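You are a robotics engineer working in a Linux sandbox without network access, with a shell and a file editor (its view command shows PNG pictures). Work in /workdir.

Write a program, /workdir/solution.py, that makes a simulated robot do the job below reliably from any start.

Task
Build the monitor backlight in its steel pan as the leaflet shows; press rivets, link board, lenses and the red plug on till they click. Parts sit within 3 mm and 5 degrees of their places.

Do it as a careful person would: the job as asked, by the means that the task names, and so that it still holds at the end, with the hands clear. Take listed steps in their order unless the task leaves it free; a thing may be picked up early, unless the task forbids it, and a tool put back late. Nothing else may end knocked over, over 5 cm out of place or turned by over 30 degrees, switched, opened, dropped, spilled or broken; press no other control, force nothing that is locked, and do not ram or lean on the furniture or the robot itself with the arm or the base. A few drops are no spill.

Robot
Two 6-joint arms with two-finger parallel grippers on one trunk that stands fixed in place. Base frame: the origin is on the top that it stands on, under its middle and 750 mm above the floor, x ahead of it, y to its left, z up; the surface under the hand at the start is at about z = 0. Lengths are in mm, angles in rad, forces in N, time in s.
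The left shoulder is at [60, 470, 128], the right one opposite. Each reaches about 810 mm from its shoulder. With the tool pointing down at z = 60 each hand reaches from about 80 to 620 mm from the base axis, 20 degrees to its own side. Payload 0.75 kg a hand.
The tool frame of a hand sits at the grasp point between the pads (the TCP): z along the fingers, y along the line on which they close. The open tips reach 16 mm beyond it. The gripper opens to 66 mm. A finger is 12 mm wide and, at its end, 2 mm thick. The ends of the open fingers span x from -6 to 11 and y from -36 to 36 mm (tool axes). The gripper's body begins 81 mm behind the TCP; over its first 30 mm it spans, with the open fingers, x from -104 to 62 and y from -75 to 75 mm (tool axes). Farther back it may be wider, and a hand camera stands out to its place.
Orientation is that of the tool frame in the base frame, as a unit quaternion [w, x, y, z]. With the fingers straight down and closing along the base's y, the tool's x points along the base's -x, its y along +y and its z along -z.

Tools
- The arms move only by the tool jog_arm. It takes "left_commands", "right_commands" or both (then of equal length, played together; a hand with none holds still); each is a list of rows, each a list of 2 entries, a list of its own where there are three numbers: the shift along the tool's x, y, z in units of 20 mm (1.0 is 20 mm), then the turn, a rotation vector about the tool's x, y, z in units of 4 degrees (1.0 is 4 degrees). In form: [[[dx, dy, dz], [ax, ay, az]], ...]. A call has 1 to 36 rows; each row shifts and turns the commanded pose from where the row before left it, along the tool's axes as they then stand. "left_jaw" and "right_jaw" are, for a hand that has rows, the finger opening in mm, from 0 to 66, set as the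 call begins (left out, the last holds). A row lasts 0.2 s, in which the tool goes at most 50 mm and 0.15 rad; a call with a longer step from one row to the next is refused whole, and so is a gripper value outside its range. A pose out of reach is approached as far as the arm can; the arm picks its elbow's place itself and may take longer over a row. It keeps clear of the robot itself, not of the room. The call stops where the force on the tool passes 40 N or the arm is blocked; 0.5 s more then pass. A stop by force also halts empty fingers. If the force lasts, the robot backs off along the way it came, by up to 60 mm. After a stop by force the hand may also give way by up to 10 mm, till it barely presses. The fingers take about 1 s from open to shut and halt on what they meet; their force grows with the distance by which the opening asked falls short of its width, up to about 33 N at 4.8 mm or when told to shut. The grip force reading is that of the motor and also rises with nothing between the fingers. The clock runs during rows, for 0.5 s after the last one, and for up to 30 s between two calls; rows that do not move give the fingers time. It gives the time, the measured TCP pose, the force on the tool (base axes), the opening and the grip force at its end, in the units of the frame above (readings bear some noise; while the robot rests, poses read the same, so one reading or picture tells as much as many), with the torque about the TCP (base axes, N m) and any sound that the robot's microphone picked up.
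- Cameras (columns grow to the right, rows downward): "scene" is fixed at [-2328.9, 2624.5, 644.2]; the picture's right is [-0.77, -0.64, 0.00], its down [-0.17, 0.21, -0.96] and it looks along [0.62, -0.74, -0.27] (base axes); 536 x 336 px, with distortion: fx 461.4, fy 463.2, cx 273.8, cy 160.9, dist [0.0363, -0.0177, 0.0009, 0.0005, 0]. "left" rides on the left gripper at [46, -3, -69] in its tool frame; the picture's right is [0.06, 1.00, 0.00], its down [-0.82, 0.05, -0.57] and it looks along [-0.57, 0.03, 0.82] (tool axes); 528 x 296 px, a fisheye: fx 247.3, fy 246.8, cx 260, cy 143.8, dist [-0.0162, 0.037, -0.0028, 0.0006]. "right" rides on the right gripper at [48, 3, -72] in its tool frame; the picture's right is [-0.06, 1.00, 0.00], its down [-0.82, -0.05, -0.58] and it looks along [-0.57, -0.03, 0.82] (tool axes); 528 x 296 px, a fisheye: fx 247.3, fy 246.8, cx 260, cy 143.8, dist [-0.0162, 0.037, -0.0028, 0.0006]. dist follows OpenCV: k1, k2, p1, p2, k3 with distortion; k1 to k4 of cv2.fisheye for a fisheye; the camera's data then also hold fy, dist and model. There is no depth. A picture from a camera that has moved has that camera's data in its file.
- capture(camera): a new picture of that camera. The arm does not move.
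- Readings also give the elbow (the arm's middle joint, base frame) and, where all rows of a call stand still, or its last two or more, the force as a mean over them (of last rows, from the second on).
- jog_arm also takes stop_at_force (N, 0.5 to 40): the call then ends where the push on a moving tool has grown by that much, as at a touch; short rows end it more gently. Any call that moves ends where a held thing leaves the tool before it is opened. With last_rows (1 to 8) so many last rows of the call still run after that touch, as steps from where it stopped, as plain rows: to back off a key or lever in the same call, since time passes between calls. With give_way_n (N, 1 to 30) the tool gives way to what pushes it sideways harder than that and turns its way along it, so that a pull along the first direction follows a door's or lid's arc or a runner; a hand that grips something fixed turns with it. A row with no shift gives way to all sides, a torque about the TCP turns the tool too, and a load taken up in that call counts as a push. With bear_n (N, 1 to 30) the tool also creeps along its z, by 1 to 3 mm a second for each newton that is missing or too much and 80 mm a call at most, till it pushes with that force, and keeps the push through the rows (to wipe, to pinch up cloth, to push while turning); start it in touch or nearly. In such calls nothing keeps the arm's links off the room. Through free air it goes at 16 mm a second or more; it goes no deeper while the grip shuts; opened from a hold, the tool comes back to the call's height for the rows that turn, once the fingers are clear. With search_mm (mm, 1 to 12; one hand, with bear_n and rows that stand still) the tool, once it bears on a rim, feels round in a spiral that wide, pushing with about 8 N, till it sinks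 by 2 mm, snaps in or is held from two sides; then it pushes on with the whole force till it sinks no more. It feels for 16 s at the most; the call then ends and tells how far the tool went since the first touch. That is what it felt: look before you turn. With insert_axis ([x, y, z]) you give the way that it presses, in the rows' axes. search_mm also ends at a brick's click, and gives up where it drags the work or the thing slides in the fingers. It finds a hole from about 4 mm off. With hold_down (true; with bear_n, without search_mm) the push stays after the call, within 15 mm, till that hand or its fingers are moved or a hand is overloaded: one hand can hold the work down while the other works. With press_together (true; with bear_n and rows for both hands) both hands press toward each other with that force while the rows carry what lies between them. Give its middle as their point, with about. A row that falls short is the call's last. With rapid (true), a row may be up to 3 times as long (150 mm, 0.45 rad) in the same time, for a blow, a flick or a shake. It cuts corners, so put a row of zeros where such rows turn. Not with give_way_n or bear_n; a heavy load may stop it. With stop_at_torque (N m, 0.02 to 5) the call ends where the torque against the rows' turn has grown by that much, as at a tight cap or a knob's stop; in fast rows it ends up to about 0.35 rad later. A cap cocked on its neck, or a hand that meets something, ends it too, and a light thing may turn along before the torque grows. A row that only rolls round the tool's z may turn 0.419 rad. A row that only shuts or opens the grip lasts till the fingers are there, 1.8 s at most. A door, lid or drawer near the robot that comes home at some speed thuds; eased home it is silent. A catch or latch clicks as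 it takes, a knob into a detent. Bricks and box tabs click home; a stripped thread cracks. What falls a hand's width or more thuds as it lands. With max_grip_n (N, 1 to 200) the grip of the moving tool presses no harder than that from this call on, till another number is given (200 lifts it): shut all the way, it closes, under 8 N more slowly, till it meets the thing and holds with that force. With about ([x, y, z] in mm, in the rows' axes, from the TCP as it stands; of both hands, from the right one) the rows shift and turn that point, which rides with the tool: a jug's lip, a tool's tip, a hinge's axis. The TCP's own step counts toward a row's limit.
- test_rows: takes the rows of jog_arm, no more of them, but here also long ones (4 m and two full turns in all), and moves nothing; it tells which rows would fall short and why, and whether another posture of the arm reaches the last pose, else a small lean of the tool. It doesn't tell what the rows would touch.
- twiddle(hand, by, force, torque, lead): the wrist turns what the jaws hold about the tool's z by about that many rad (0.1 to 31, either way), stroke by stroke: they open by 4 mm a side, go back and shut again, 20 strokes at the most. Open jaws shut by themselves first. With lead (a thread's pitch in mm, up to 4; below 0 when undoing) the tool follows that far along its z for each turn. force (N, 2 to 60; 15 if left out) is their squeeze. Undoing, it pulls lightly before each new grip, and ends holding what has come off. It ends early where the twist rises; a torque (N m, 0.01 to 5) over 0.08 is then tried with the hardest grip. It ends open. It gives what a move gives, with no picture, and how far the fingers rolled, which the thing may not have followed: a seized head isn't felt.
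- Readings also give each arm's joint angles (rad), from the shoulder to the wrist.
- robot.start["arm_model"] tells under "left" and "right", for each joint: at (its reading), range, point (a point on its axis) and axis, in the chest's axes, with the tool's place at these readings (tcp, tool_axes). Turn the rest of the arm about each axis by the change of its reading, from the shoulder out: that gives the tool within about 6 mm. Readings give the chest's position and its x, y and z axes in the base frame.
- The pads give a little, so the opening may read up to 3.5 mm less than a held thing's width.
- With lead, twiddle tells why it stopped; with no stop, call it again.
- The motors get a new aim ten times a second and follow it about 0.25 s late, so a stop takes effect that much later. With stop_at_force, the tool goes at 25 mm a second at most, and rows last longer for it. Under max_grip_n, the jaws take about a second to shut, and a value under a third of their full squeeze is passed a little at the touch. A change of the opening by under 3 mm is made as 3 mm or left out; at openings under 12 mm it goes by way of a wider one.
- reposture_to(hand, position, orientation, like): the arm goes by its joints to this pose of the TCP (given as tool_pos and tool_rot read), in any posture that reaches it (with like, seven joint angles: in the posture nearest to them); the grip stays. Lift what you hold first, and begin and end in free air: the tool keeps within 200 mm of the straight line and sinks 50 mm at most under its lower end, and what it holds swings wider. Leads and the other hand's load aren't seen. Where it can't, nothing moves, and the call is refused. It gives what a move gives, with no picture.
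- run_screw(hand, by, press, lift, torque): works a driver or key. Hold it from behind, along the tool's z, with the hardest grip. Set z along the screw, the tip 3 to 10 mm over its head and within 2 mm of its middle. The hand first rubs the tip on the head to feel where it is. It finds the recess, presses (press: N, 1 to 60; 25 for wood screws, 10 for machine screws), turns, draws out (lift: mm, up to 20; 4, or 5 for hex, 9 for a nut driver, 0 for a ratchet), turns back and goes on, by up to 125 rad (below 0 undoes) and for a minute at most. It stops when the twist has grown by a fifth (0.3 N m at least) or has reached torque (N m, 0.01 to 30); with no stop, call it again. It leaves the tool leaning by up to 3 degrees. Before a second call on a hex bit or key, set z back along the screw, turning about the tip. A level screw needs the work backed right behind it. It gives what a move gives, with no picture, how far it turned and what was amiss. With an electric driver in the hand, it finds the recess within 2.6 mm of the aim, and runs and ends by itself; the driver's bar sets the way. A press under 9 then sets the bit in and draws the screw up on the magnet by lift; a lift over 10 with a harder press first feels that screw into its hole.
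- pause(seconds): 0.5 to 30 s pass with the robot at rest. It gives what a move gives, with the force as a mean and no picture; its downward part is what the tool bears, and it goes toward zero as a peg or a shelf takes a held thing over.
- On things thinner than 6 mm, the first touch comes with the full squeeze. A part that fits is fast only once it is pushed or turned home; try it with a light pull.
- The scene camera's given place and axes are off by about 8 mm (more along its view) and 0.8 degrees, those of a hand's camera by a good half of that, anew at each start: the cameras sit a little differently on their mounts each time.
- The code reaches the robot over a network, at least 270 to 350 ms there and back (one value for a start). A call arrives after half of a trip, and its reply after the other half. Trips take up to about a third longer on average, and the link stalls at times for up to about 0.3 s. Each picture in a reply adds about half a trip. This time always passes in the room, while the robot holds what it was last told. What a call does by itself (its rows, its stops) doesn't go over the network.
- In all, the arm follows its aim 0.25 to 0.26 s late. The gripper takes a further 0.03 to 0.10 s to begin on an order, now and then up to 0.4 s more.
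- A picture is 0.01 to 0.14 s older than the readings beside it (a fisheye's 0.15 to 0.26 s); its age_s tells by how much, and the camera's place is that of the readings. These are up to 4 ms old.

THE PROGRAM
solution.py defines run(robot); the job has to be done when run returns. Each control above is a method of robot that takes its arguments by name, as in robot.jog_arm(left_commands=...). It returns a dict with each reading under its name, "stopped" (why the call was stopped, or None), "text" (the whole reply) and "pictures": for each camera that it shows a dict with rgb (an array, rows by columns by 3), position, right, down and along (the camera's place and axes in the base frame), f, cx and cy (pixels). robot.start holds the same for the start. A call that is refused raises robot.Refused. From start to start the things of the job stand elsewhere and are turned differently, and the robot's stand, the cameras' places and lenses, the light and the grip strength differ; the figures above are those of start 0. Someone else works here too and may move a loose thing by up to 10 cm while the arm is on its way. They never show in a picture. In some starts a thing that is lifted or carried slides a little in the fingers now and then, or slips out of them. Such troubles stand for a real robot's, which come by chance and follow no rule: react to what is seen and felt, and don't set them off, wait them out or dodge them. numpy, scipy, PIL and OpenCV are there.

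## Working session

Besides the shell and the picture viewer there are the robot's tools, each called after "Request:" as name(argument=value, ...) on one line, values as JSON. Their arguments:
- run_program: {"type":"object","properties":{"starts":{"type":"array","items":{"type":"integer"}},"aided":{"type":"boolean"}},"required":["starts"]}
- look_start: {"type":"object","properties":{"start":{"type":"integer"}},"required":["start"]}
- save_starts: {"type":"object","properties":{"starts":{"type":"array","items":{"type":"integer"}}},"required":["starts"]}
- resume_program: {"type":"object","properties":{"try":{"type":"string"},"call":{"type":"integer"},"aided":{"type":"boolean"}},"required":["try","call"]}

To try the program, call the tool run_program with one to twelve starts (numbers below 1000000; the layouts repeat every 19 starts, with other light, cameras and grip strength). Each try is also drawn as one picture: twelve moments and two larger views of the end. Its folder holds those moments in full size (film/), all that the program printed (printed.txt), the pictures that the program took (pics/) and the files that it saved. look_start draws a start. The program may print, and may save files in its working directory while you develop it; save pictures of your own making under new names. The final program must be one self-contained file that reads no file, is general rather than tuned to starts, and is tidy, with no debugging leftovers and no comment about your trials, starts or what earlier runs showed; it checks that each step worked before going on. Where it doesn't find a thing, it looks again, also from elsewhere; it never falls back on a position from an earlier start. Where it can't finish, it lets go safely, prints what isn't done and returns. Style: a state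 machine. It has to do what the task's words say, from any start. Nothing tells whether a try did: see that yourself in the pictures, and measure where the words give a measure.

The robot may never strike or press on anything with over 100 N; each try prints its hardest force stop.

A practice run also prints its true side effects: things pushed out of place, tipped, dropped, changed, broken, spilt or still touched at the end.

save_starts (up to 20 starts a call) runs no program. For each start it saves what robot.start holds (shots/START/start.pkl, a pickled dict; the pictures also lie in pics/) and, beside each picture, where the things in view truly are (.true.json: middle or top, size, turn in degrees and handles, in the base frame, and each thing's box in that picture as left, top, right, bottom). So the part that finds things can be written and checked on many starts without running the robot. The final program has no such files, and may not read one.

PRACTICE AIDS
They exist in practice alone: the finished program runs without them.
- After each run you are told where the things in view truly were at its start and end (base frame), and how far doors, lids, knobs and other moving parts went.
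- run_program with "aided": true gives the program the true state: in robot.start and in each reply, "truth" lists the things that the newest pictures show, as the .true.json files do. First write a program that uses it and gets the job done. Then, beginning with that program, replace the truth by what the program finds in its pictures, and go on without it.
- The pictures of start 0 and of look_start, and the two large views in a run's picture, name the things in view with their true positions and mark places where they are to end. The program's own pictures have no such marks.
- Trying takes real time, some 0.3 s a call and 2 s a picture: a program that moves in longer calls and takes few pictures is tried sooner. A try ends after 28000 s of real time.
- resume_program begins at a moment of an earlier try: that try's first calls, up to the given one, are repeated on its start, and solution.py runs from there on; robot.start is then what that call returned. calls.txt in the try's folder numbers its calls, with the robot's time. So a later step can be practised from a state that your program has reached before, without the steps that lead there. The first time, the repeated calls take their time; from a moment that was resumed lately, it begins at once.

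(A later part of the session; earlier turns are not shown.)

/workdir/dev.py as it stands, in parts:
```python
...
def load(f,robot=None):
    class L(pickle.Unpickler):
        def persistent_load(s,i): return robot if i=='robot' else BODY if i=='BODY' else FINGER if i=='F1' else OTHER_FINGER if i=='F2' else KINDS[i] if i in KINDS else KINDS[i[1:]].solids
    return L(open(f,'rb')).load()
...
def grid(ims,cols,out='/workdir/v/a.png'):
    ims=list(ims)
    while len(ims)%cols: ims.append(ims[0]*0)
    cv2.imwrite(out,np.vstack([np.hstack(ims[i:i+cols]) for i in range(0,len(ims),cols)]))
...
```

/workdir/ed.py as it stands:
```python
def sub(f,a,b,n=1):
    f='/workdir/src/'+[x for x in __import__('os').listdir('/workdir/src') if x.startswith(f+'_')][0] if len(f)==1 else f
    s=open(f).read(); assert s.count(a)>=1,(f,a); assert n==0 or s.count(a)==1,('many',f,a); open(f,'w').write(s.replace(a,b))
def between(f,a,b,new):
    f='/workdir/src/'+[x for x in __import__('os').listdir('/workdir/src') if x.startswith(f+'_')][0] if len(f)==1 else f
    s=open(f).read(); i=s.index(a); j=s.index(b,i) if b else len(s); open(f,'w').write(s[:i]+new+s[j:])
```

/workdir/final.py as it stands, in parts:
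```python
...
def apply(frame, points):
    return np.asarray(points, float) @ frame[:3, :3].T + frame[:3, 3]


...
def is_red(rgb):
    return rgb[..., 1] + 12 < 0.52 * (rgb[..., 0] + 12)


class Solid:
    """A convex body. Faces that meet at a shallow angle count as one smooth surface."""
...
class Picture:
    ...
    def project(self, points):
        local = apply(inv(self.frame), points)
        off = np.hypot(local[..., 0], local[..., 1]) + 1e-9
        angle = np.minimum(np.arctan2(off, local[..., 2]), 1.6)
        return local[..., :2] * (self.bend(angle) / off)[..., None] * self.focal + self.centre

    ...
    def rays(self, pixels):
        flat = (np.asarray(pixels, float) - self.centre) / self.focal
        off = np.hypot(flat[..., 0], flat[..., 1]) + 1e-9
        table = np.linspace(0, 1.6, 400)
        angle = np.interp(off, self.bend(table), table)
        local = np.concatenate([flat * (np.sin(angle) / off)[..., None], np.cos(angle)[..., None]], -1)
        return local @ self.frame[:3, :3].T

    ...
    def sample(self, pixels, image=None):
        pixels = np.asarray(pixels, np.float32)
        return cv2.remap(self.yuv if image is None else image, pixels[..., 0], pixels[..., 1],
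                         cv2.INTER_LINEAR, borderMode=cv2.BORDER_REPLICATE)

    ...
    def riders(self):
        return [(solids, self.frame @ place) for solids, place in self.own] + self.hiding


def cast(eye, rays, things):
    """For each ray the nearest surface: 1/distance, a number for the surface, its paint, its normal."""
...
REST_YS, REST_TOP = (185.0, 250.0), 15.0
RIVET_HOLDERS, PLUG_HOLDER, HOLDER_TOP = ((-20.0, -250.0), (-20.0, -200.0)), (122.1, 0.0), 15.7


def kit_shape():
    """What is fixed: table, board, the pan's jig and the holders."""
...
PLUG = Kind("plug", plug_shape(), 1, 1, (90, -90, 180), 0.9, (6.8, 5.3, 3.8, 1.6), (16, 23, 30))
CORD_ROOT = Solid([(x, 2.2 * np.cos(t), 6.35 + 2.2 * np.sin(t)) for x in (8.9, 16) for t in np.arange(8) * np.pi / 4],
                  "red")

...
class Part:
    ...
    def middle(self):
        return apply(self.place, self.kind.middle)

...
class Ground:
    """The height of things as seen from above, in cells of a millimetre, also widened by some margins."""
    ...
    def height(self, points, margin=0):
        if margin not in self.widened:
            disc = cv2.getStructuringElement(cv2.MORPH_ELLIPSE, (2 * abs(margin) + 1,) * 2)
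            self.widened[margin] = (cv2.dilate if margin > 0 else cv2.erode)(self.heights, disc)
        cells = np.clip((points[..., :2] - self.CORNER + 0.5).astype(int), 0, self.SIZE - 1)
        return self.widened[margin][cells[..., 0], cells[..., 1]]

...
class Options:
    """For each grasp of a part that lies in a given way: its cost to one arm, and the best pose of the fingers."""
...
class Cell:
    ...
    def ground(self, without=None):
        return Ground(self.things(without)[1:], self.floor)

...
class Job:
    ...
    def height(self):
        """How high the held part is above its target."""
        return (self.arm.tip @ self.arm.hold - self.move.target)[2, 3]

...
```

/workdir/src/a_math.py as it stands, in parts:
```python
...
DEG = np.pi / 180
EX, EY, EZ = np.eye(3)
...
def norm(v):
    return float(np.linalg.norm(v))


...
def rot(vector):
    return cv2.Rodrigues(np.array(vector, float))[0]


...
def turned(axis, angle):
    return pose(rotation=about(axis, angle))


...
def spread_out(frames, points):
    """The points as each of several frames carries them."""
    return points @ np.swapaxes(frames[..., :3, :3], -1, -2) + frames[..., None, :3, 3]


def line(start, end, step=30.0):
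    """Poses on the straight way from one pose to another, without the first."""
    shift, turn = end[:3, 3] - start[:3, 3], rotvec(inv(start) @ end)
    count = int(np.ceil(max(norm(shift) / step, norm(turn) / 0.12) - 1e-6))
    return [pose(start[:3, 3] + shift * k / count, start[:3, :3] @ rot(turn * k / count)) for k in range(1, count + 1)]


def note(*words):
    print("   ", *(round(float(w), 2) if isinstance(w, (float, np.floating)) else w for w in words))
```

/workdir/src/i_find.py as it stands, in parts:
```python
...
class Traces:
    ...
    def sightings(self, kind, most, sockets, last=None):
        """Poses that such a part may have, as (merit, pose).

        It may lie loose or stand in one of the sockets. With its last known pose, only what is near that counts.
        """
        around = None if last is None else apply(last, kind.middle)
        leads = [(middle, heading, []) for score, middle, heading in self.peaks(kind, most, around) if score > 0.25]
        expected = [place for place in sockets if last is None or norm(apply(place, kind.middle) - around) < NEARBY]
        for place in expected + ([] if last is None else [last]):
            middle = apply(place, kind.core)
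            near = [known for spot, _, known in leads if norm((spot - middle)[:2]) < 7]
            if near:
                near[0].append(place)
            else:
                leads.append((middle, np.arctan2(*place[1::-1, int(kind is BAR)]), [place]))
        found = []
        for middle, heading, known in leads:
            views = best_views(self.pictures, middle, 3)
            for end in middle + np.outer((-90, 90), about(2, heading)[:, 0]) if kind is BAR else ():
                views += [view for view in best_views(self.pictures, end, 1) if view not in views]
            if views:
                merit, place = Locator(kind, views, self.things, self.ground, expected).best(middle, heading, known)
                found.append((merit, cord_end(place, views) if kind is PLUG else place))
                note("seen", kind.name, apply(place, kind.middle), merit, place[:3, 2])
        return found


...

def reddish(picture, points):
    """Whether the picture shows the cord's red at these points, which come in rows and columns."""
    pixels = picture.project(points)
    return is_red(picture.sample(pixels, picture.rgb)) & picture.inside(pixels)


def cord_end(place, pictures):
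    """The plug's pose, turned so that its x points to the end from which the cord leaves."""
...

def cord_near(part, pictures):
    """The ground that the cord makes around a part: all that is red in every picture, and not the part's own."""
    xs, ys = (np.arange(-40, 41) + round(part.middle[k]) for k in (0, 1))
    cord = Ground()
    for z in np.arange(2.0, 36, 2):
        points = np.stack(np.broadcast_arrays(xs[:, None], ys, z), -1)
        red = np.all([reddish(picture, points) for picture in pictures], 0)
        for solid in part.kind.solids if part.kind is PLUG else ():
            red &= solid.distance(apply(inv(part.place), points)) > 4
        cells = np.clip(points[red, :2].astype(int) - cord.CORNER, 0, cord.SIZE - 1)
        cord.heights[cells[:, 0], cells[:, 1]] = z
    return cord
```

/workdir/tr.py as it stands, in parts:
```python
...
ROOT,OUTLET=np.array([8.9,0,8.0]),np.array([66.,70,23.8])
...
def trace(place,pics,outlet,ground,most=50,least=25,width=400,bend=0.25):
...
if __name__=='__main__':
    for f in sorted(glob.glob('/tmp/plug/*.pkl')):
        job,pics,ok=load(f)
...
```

View /workdir/v/a.png

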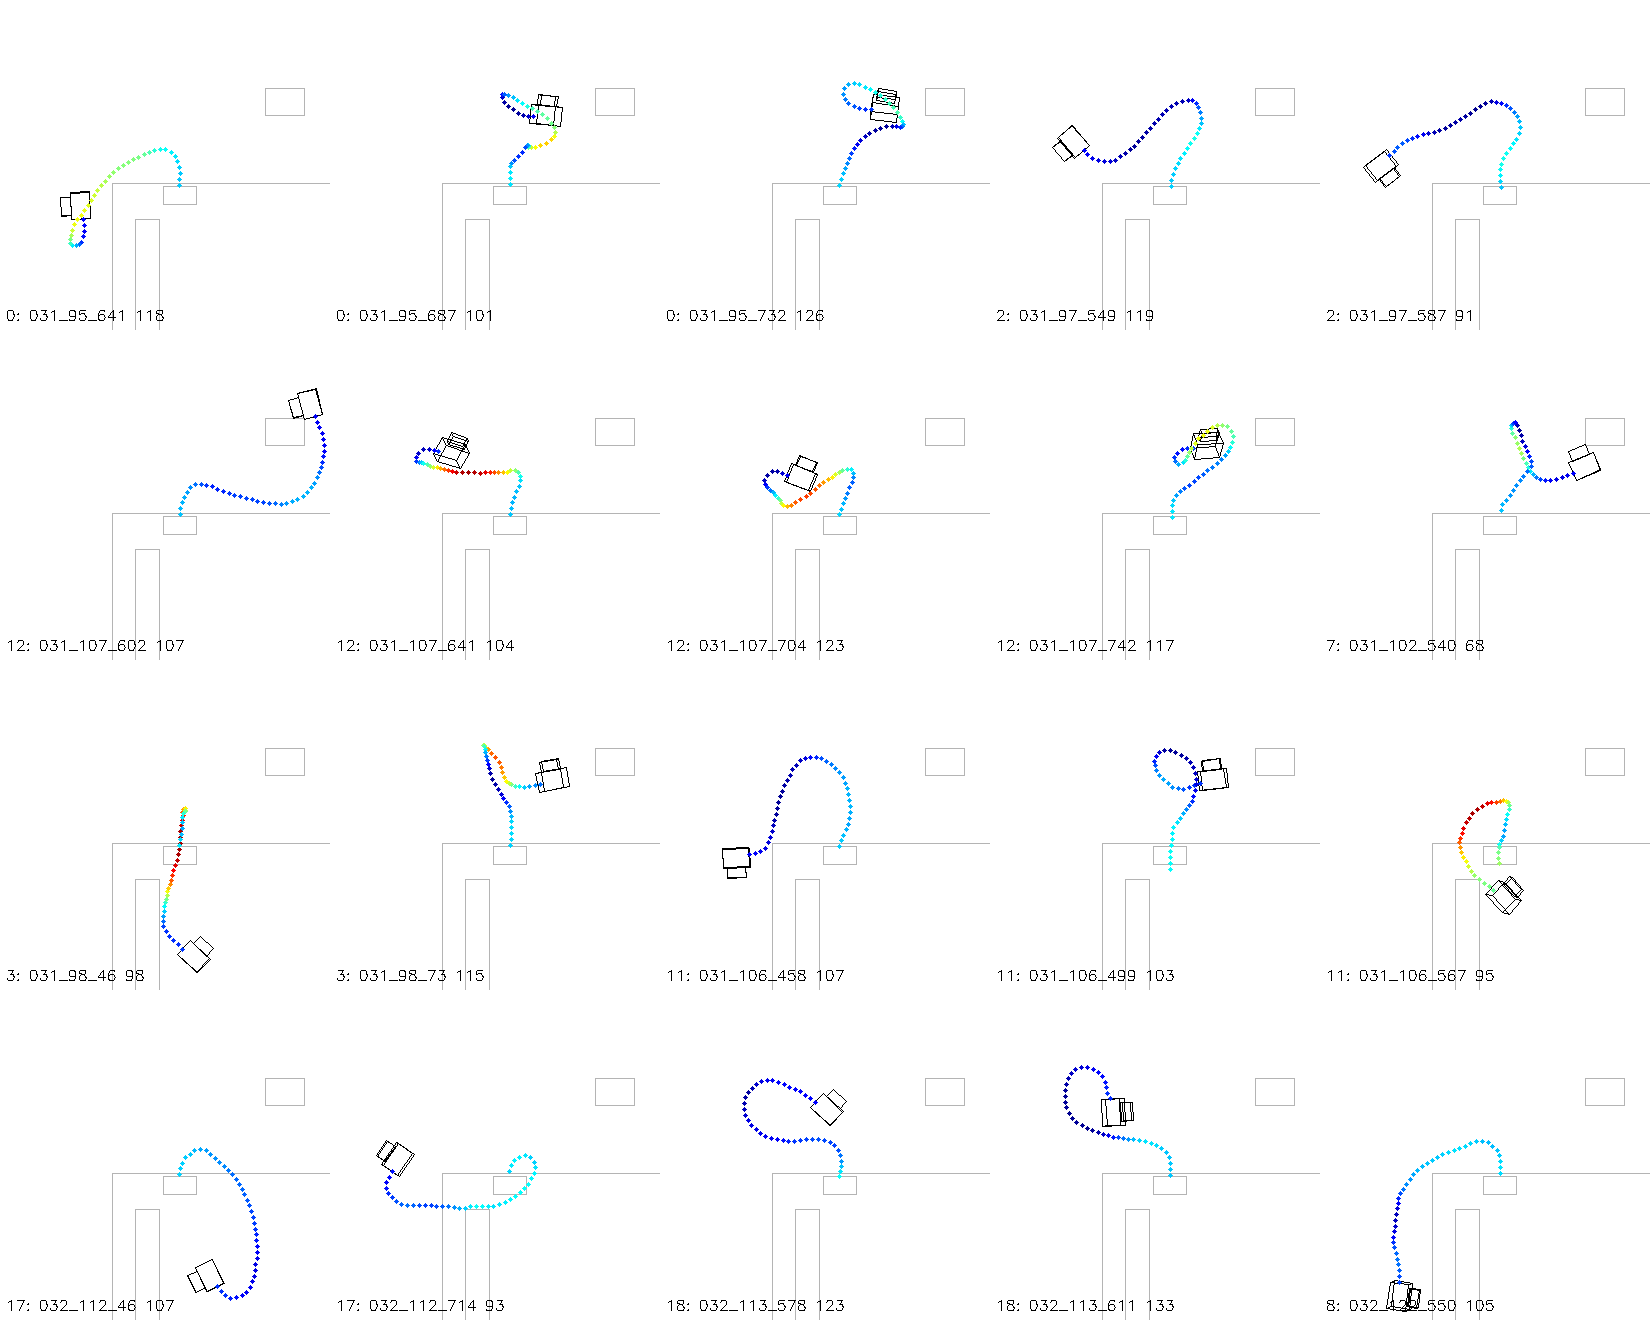

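```bash
cd /workdir; cat src/d_arm.py | sed -n 1,70p; grep -n "def pointing" -A8 src/a_math.py;  grep -n "def spread_out" -A12 src/a_math.py
```

```text
from c_shapes import *
# ---------------------------------------------------------------- one arm: geometry and its errors

UPPER_ARM, FOREARM, WRIST = np.array([59.55, 0, 300.0]), 300.0, 199.7
TOOL = rot(EY * np.pi / 2)
TIP = pose((3.4, 0, 15.5))              # between the fingers' ends, seen from the TCP
FOCUS = pose((0, 0, 100))               # ahead of a camera, where its errors are measured
READING_COVER = np.diag(np.array([0.15, 0.15, 0.15, 0.0012, 0.0012, 0.0012]) ** 2)
JOINT_LOW = np.array([-3.0, -1.7, 0.42, -2.9, 0.2, -3.0])
JOINT_HIGH = np.array([3.0, 1.18, 3.0, 2.9, 2.15, 3.0])


class Kinematics:
    """Joint angles to fingertips in the kit's frame, with the errors that pictures have revealed."""

    def __init__(self, side):
        self.side, self.sign = side, -1.0 if side == "left" else 1.0
        self.shoulder = np.array([60, -470 * self.sign, 128])
        self.offsets, self.base = np.zeros(6), np.eye(4)
        along = unit([-0.579, -0.0345 * self.sign, 0.8147])
        across = unit(np.cross(along, np.cross([-0.0602 * self.sign, 0.998, 0], along)))
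        self.camera = self.mount = pose((48, 0, -88), np.c_[across, np.cross(along, across), along])
        self.mount_weight = np.diag(1 / np.array([6, 6, 6, 0.01, 0.01, 0.01]) ** 2)
        self.sightings, self.cover = [], np.eye(18)

    def chain(self, q):
        """The joints' axes, a point on each, and the TCP, all in the base frame."""
        s = self.sign
        first = about(2, s * q[0])
        second = first @ about(1, q[1])
        third = second @ about(1, q[2] - np.pi / 2)
        fourth = third @ about(0, s * q[3])
        fifth = fourth @ about(1, q[4])
        elbow = self.shoulder + second @ UPPER_ARM
        wrist = elbow + third[:, 0] * FOREARM
        axes = np.array([s * EZ, first[:, 1], first[:, 1], s * third[:, 0], fourth[:, 1], s * fifth[:, 0]])
        points = np.array([self.shoulder, self.shoulder, elbow, wrist, wrist, wrist])
        return axes, points, pose(wrist + fifth[:, 0] * WRIST, fifth @ about(0, s * q[5]) @ TOOL)

    def solve(self, tcp):
        """The joint angles for TCP poses in the base frame; the arm is stretched where one is too far."""
        to = tcp[..., :3, 3] - tcp[..., :3, 2] * WRIST - self.shoulder
        upper, skew, span = norm(UPPER_ARM), np.arctan2(UPPER_ARM[0], UPPER_ARM[2]), np.linalg.norm(to, axis=-1)
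        lift = np.arccos(np.clip((upper ** 2 + span ** 2 - FOREARM ** 2) / (2 * upper * span), -1, 1))
        fold = np.arccos(np.clip((upper ** 2 + FOREARM ** 2 - span ** 2) / (2 * upper * FOREARM), -1, 1))
        turn = np.arctan2(to[..., 1], to[..., 0])
        shoulder = np.arctan2(np.hypot(to[..., 0], to[..., 1]), to[..., 2]) - lift - skew
        elbow = np.pi - fold + skew
        rest = about(1, np.pi / 2 - shoulder - elbow) @ about(2, -turn) @ tcp[..., :3, :3] @ TOOL.T
        return np.stack([self.sign * turn, shoulder, elbow,
                         self.sign * np.arctan2(rest[..., 1, 0], -rest[..., 2, 0]),
                         np.arccos(np.clip(rest[..., 0, 0], -1, 1)),
                         self.sign * np.arctan2(rest[..., 0, 1], rest[..., 0, 2])], -1)

    def tip_at(self, q):
        return self.base @ self.chain(q + self.offsets)[2] @ TIP

    def joints_for(self, tip):
        return self.solve(inv(self.base) @ tip @ inv(TIP)) - self.offsets

    def slopes(self, q, point):
        """How a point that rides on the hand shifts, and how the hand turns, with each joint."""
        axes, points, _ = self.chain(q + self.offsets)
        axes = axes @ self.base[:3, :3].T
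        return np.r_[np.cross(axes, point - apply(self.base, points)).T, axes.T]

    def view_slopes(self, q):
        """The camera's focus and how it moves with the joints' offsets, the base and the camera's mount."""
        focus = self.tip_at(q) @ self.camera @ FOCUS
        base = np.eye(6)
84:def pointing(heading, lean=0.0):
85-    """A tool that points down, turned about the vertical, then leaning so that its camera looks steeper."""
86-    return about(2, heading) @ np.diag([-1.0, 1, -1]) @ about(1, lean)
87-
88-
89-def spread_out(frames, points):
90-    """The points as each of several frames carries them."""
91-    return points @ np.swapaxes(frames[..., :3, :3], -1, -2) + frames[..., None, :3, 3]
92-
89:def spread_out(frames, points):
90-    """The points as each of several frames carries them."""
91-    return points @ np.swapaxes(frames[..., :3, :3], -1, -2) + frames[..., None, :3, 3]
92-
93-
94-def line(start, end, step=30.0):
95-    """Poses on the straight way from one pose to another, without the first."""
96-    shift, turn = end[:3, 3] - start[:3, 3], rotvec(inv(start) @ end)
97-    count = int(np.ceil(max(norm(shift) / step, norm(turn) / 0.12) - 1e-6))
98-    return [pose(start[:3, 3] + shift * k / count, start[:3, :3] @ rot(turn * k / count)) for k in range(1, count + 1)]
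99-
100-
101-def note(*words):
```

```bash
cd /workdir; cat > t96.py <<'E'
import sys
from tr import *
def snags(cord,tips,shut,wide,axial=False):
    P=np.array([np.interp(np.arange(3,120,2.),np.arange(len(cord))*4,c) for c in cord.T]).T
    loc=np.einsum('gji,gnj->gni',tips[:,:3,:3],P-tips[:,None,:3,3])
    x,y,z=np.moveaxis(loc,-1,0)
    cross=(x[:,1:]*x[:,:-1]<0)&(np.abs(y[:,1:])<wide[:,None]/2+1-0.2*z[:,1:])&(z[:,1:]<-1)
    deep=np.full(len(tips),-9.)
    for h in ([0] if axial else range(0,50,3)):
        x,y,z=np.moveaxis(loc-h*tips[:,None,2,:3],-1,0)
        inside=np.minimum.reduce([-z,4.95-0.196*z-x,x+4.95-0.356*z,np.abs(y)-(shut if h==0 else wide)[:,None]/2,wide[:,None]/2+1.6-0.445*z-np.abs(y)])
        deep=np.maximum(deep,inside.max(1))
    return cross.sum(1)%2,deep+1.5
if __name__=='__main__':
  for name in sys.argv[1:]:
    job,pics,ok=load(f'/tmp/plug/{name}.pkl'); c=job.cell; part=job.part; g=c.ground(part)
    (sc,k,e,path),ends=trace(part.place,pics,apply(c.pan.place,OUTLET),g,40,39,600); part.place=ends[e]
    own=Ground([part.thing],g); print('==',name,int(name.split('_')[1])%19)
    for arm in c.arms:
        o=Options(arm,PLUG,part.place,g,own=own); en=Options(arm,PLUG,job.seats[-1].drawn,g)
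        link,deep=snags(path,o.tips,PLUG.widths,o.openings); _,ax=snags(path,o.tips,PLUG.widths,o.openings,True)
        for i in np.flatnonzero(o.costs+PLUG.costs<7):
            t=o.tips[i]; print(f'{arm.side[0]}{i} w{PLUG.widths[i]:.0f} lean{np.arctan2(t[2,0],-t[2,2])/DEG:.0f} c{o.costs[i]+PLUG.costs[i]:.1f} e{en.costs[i]:.1f} L{link[i]} d{deep[i]:.1f}/{ax[i]:.1f}',end=' | ')
        print()
E
python3 t96.py 032_114_567 032_126_500 031_97_549 031_106_458 032_113_578
```

```text
== 032_114_567 0
l13 w18 lean-50 c1.9 einf L0 d4.2/1.7 | l14 w18 lean-40 c1.4 einf L0 d5.2/4.9 | l15 w18 lean-30 c1.2 einf L0 d8.2/8.2 | l16 w18 lean-20 c1.1 einf L0 d9.9/9.9 | l17 w18 lean-10 c1.1 einf L1 d8.4/8.4 | l18 w18 lean0 c0.9 einf L1 d6.3/6.3 | l19 w18 lean10 c1.4 einf L1 d4.3/4.3 | l20 w18 lean20 c2.0 einf L1 d6.5/6.5 | l78 w18 lean-30 c3.1 einf L1 d7.3/7.3 | l79 w18 lean-20 c2.1 einf L1 d4.5/4.5 | l80 w18 lean-10 c1.7 einf L1 d5.1/5.1 | l81 w18 lean-0 c1.1 einf L1 d8.3/8.3 | l82 w18 lean10 c1.2 einf L1 d9.9/9.9 | l83 w18 lean20 c1.2 einf L0 d8.5/8.5 | l84 w18 lean30 c1.2 einf L0 d6.0/6.0 | l85 w18 lean40 c1.4 einf L0 d4.5/2.9 | 

== 032_126_500 12
l15 w18 lean-31 c6.4 einf L0 d-2.8/-2.8 | l16 w18 lean-21 c5.5 einf L0 d-2.6/-2.6 | l17 w18 lean-11 c1.7 einf L0 d-2.3/-2.3 | l82 w18 lean11 c1.7 einf L0 d-2.3/-2.3 | l83 w18 lean21 c5.9 einf L0 d-2.6/-2.6 | l84 w18 lean31 c6.7 einf L0 d-2.8/-2.8 | 

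== 031_97_549 2
l13 w18 lean-53 c3.4 einf L0 d-2.9/-2.9 | l15 w18 lean-33 c2.2 einf L0 d-2.6/-2.6 | l16 w18 lean-23 c1.3 einf L0 d-2.4/-2.4 | l17 w18 lean-13 c1.1 einf L0 d-2.2/-2.2 | l18 w18 lean-3 c0.9 einf L0 d-1.5/-1.5 | l19 w18 lean7 c1.0 einf L0 d-1.7/-1.7 | l20 w18 lean17 c1.0 einf L0 d-1.4/-1.4 | l81 w18 lean3 c1.2 einf L0 d-1.5/-1.5 | l82 w18 lean13 c1.3 einf L0 d-2.2/-2.2 | l83 w18 lean23 c1.7 einf L0 d-2.4/-2.4 | l84 w18 lean33 c2.4 einf L0 d-2.6/-2.6 | l97 w20 lean-40 c1.9 einf L0 d-4.5/-4.5 | l98 w20 lean-20 c1.6 einf L0 d-5.2/-5.2 | l99 w20 lean0 c1.4 einf L0 d-4.1/-4.1 | l100 w20 lean20 c1.5 einf L0 d-3.5/-3.5 | l108 w20 lean-0 c1.3 einf L0 d-4.7/-4.7 | l124 w20 lean-40 c2.1 einf L0 d-3.5/-3.5 | l125 w20 lean-20 c1.5 einf L0 d-3.6/-3.6 | 

== 031_106_458 11
l15 w18 lean-33 c2.0 einf L0 d-2.6/-2.6 | l16 w18 lean-23 c1.7 einf L0 d-2.2/-2.2 | l17 w18 lean-13 c1.7 einf L0 d-1.9/-1.9 | l18 w18 lean-3 c0.9 einf L0 d-1.0/-1.0 | l19 w18 lean7 c1.0 einf L0 d-1.1/-1.1 | l20 w18 lean17 c1.0 einf L0 d-0.8/-0.8 | l77 w18 lean-37 c2.3 einf L0 d0.5/0.5 | l78 w18 lean-27 c1.3 einf L0 d-0.2/-0.2 | l79 w18 lean-17 c1.2 einf L0 d-0.8/-0.8 | l80 w18 lean-7 c1.3 einf L0 d-1.1/-1.1 | l81 w18 lean3 c1.1 einf L0 d-1.0/-1.0 | l82 w18 lean13 c1.8 einf L0 d-1.9/-1.9 | l83 w18 lean23 c5.7 einf L0 d-2.2/-2.2 | l97 w20 lean-39 c1.9 einf L0 d-4.1/-4.1 | l98 w20 lean-19 c1.4 einf L0 d-5.2/-5.2 | l99 w20 lean1 c1.2 einf L0 d-4.0/-4.0 | l100 w20 lean21 c2.0 einf L0 d-2.7/-2.7 | l108 w20 lean-1 c1.5 einf L0 d-4.6/-4.6 | l109 w20 lean19 c1.5 einf L0 d-5.0/-5.0 | l110 w20 lean39 c1.8 einf L0 d-4.1/-4.1 | l125 w20 lean-21 c1.8 einf L0 d-3.4/-3.4 | 

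== 032_113_578 18
l78 w18 lean-29 c1.5 einf L0 d-0.2/-0.2 | l79 w18 lean-19 c1.0 einf L0 d-0.6/-0.6 | l80 w18 lean-9 c1.0 einf L0 d-1.1/-1.1 | l81 w18 lean1 c0.9 einf L0 d-1.0/-1.0 | l82 w18 lean11 c1.6 einf L0 d-1.8/-1.8 | l97 w20 lean-40 c2.0 einf L0 d-2.0/-2.0 | l98 w20 lean-20 c1.5 einf L0 d-2.3/-2.3 | l99 w20 lean-0 c1.3 einf L0 d-2.5/-2.5 | l108 w20 lean0 c1.3 einf L0 d-2.5/-2.5 | l109 w20 lean20 c1.4 einf L0 d-2.3/-2.3 | l125 w20 lean-20 c1.5 einf L0 d-3.4/-3.4 | 
r97 w20 lean-40 c2.3 einf L0 d-2.0/-2.0 | 
```

```bash
cd /workdir; python3 - <<'E'
from ed import *
sub('c','''RIVET_HOLDERS, PLUG_HOLDER, HOLDER_TOP = ((-20.0, -250.0), (-20.0, -200.0)), (122.1, 0.0), 15.7
''','''RIVET_HOLDERS, PLUG_HOLDER, HOLDER_TOP = ((-20.0, -250.0), (-20.0, -200.0)), (122.1, 0.0), 15.7
OUTLET, ROOT = np.array([66.0, 70.0, 23.8]), np.array([8.9, 0.0, 8.0])      # the cord's ends, on the pan and the plug
CORD_STEPS, CORD_STEP = 40, 4.0
''')
sub('g','''CORD_ROOT = Solid([(x, 2.2 * np.cos(t), 6.35 + 2.2 * np.sin(t)) for x in (8.9, 16) for t in np.arange(8) * np.pi / 4],
                  "red")''','''CORD_ROOT = Solid([ROOT + (x, 1.3 * np.cos(t), 1.3 * np.sin(t)) for x in (0, 7) for t in np.arange(8) * np.pi / 4], "red")''')
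sub('i','''found.append((merit, cord_end(place, views) if kind is PLUG else place))''','''found.append((merit, place))''')
s=open('src/i_find.py').read()
s=s[:s.index('def reddish(')]+'''def cord_near(part, pictures):
    """The ground that the cord makes around another part: all that is red in every picture."""
    xs, ys = (np.arange(-40, 41) + round(part.middle[k]) for k in (0, 1))
    cord = Ground()
    for z in np.arange(2.0, 36, 2):
        points = np.stack(np.broadcast_arrays(xs[:, None], ys, z), -1)
        pixels = [picture.project(points) for picture in pictures]
        red = np.all([is_red(p.sample(at, p.rgb)) & p.inside(at) for p, at in zip(pictures, pixels)], 0)
        cells = np.clip(points[red, :2].astype(int) - cord.CORNER, 0, cord.SIZE - 1)
        cord.heights[cells[:, 0], cells[:, 1]] = z
    return cord


def cord_signs(picture, plug):
    """For each pixel how much it speaks for or against the cord; nothing where the fingers or the plug are."""
    pixels = picture.grid(3)
    flat = pixels.reshape(-1, 2)
    hidden = cast(picture.frame[:3, 3], picture.rays(flat), picture.riders() + [(PLUG.solids[:1], plug)])[0] > 0
    clear = np.uint8(picture.inside(flat) & ~hidden).reshape(pixels.shape[:2])
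    clear = cv2.erode(cv2.resize(clear, picture.size.tolist(), interpolation=cv2.INTER_NEAREST), np.ones((3, 3)))
    red = np.log((picture.rgb[..., 0] + 12) / (picture.rgb[..., 1] + 12))
    red = cv2.dilate(red, cv2.getStructuringElement(cv2.MORPH_CROSS, (3, 3)))
    return np.float32(clear * np.clip((red - 0.45) / 0.4, -1, 1))


def trace_cord(plug, pictures, ground, beam=500):
    """Follows the cord step by step from either end of the plug to the pan, keeping the likeliest ways.

    Gives the plug's pose with its x toward the cord, and the cord's points.
    """
    signs = [cord_signs(picture, plug) for picture in pictures]
    bends = np.array([(0, angle * np.cos(t), angle * np.sin(t)) for angle, count in ((0, 1), (10, 6), (21, 8), (34, 10))
                      for t in np.arange(count) * 2 * np.pi / count]) * DEG
    turns, ends = np.array([rot(bend) for bend in bends]), plug @ turned(2, np.array([0, np.pi]))
    paths, frames, scores, sides = spread_out(ends, ROOT[None]), ends[:, :3, :3], np.zeros(2), np.arange(2)
    for left in range(CORD_STEPS)[::-1]:
        frames = frames[:, None] @ turns
        points = paths[:, None, -1] + CORD_STEP * frames[..., 0]
        seen = np.array([picture.sample(picture.project(points), sign) for picture, sign in zip(pictures, signs)])
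        scores = (scores[:, None] + np.minimum(np.maximum(seen, 0).sum(0), 1.3) + np.minimum(seen, 0).sum(0)
                  - 2.5 * np.sum(bends ** 2, 1) - np.clip(ground.height(points, -2) + 1 - points[..., 2], 0, 5))
        short = np.linalg.norm(points - OUTLET - min(left, 3) * CORD_STEP * EX, axis=-1) - max(left - 3, 0) * CORD_STEP
        best = np.argsort(0.3 * np.maximum(short - 4, 0) - scores, None)[:4 * beam]
        parents, points, frames = best // len(turns), points.reshape(-1, 3)[best], frames.reshape(-1, 3, 3)[best]
        kept = np.sort(np.unique(np.c_[points / 1.5, 3 * frames[..., 0]].round(), axis=0, return_index=True)[1])[:beam]
        parents, frames, scores = parents[kept], frames[kept], scores.ravel()[best[kept]]
        paths, sides = np.concatenate([paths[parents], points[kept, None]], 1), sides[parents]
        scores -= 3 * (np.linalg.norm(paths[:, :-5] - paths[:, -1:], axis=-1).min(1, initial=9) < 3)
    note("cord", sides[0], scores[0], norm(paths[0, -1] - OUTLET))
    return ends[sides[0]], paths[0]
'''
open('src/i_find.py','w').write(s)
E
grep -n "^EX\|EX," src/a_math.py; cat > t95.py <<'E'
import sys,pickle
from dev import *
def plot(place,path,name,more=()):
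    S=1.3; im=np.full((310,330,3),255,np.uint8); px=lambda p:(int((195-p[1])*S),int((180-p[0])*S))
    for a,b in (((-68,-115),(68,115)),((113,-13),(131,13)),((-44,84),(44,100)),((54,59),(66,81))): cv2.rectangle(im,px(a),px(b),(180,180,180))
    for place,path in [(place,path)]+list(more):
      for s in PLUG.solids:
        P=apply(place,s.points)
        for a,b in s.edges[s.sharp,:2]: cv2.line(im,px(P[a]),px(P[b]),(0,0,0))
      for p in path: cv2.circle(im,px(p),2,tuple(int(c) for c in cv2.applyColorMap(np.uint8([[np.clip((p[2]-7)*5,0,255)]]),cv2.COLORMAP_JET)[0,0]),-1)
    cv2.putText(im,name,(5,300),0,.5,(0,0,0)); return im
if __name__=='__main__':
  ims=[]
  for f in sorted(glob.glob('/tmp/plug/*.pkl'),key=lambda f:(int(f.split('_')[1])%19,f)):
    job,pics,ok=load(f); name=f[10:-4]
    if not ok or '_114_6' in f: continue
    print(name,end=' '); place,path=trace_cord(job.part.place,pics,job.cell.ground(job.part))
    ims.append(plot(place,path,f"{int(name.split('_')[1])%19}: {name}"))
  grid([cv2.resize(i,None,fx=.62,fy=.62,interpolation=cv2.INTER_AREA) for i in ims],9)
E
python3 t95.py | sed 's/  */ /g; s/ cord//' | tr '\n' '|'
```

```text
14:EX, EY, EZ = np.eye(3)
031_95_641 0 47.61 4.06|031_95_687 0 42.76 3.99|031_95_732 0 44.8 5.57|032_114_567 0 47.11 4.01|031_96_602 0 50.13 3.45|031_97_549 0 48.31 1.5|031_97_587 0 46.02 3.12|031_98_46 1 48.0 1.9|031_98_506 0 48.3 3.8|031_98_73 0 47.45 3.25|031_99_563 0 50.32 3.69|031_100_943 0 36.42 15.82|032_119_507 0 45.82 2.75|032_119_560 0 40.71 16.33|031_101_558 0 45.61 2.14|031_102_540 0 45.84 48.36|031_103_733 0 49.79 1.17|032_122_477 0 48.97 3.46|032_122_550 0 49.06 3.56|032_123_483 0 49.28 1.34|032_124_630 0 49.73 3.53|031_106_458 0 49.35 1.56|031_106_499 0 39.39 22.6|031_106_567 0 45.13 4.12|031_107_602 0 48.61 3.13|031_107_641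 0 40.71 8.4|031_107_662 0 45.39 4.89|031_107_683 0 43.9 1.51|031_107_704 0 43.56 4.38|031_107_742 0 43.87 2.35|032_126_500 0 47.01 4.26|032_126_545 0 44.0 1.47|032_126_566 0 45.15 3.11|032_126_584 0 42.7 3.85|032_126_596 0 41.8 3.85|032_126_632 0 41.41 2.8|032_108_473 0 49.06 0.75|032_109_46 1 48.24 1.91|032_109_593 0 47.52 3.78|032_109_73 0 47.92 3.67|032_110_550 0 48.01 3.87|032_111_499 0 46.52 2.41|032_112_46 1 47.77 2.84|032_112_714 0 44.88 3.5|032_112_76 0 35.23 8.77|032_112_834 1 42.86 7.99|032_112_840 0 41.33 9.47|032_112_877 1 29.91 31.49|032_113_578 0 48.68 3.82|032_113_611 1 47.97 3.9|
```

View /workdir/v/a.png

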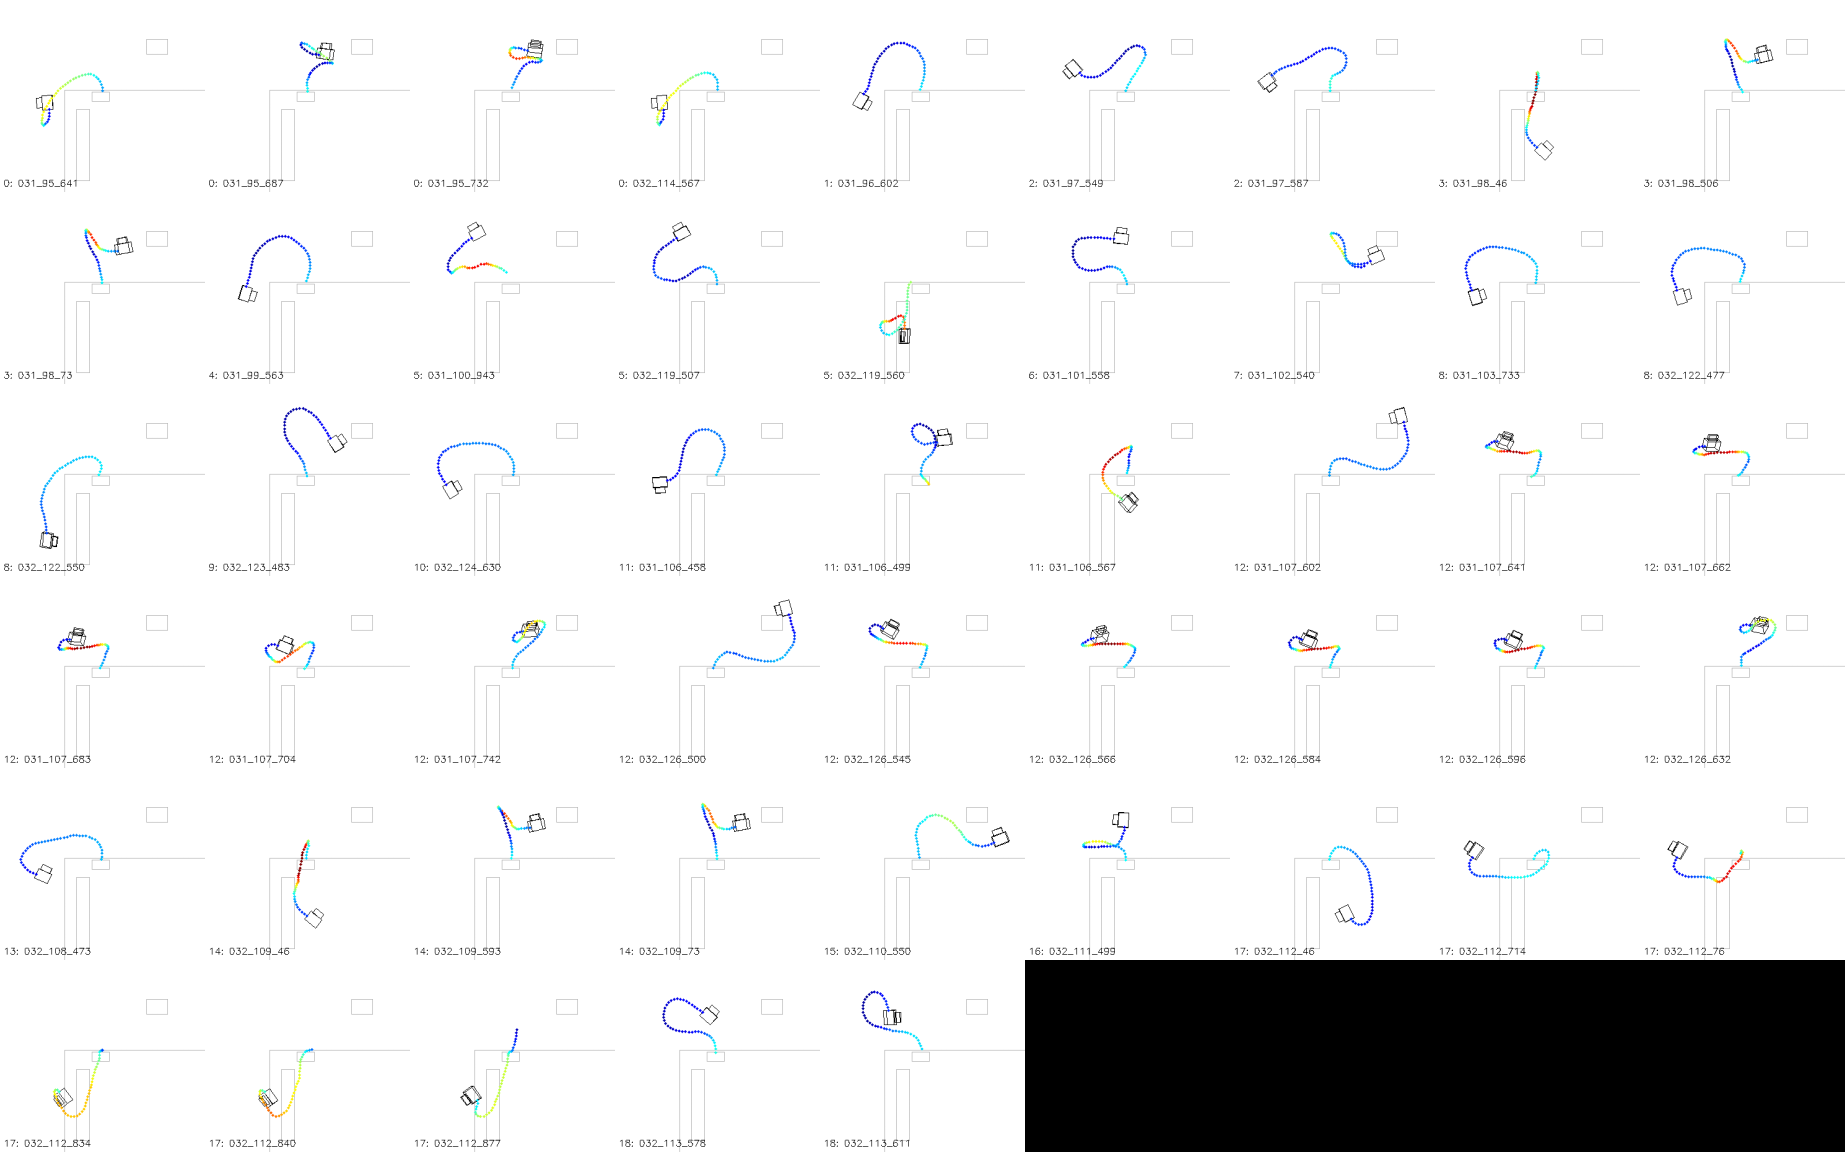

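```bash
cd /workdir && wc -l src/* && cat src/a_math.py src/c_shapes.py
```

```text
      0 src/__pycache__
    102 src/a_math.py
    382 src/b_vision.py
    104 src/c_shapes.py
     95 src/d_arm.py
    193 src/e_move.py
    104 src/f_cell.py
    193 src/g_parts.py
    207 src/h_plan.py
      6 src/head.txt
    306 src/i_find.py
    220 src/j_work.py
    367 src/k_job.py
   2279 totalwc: src/__pycache__: Is a directory
```

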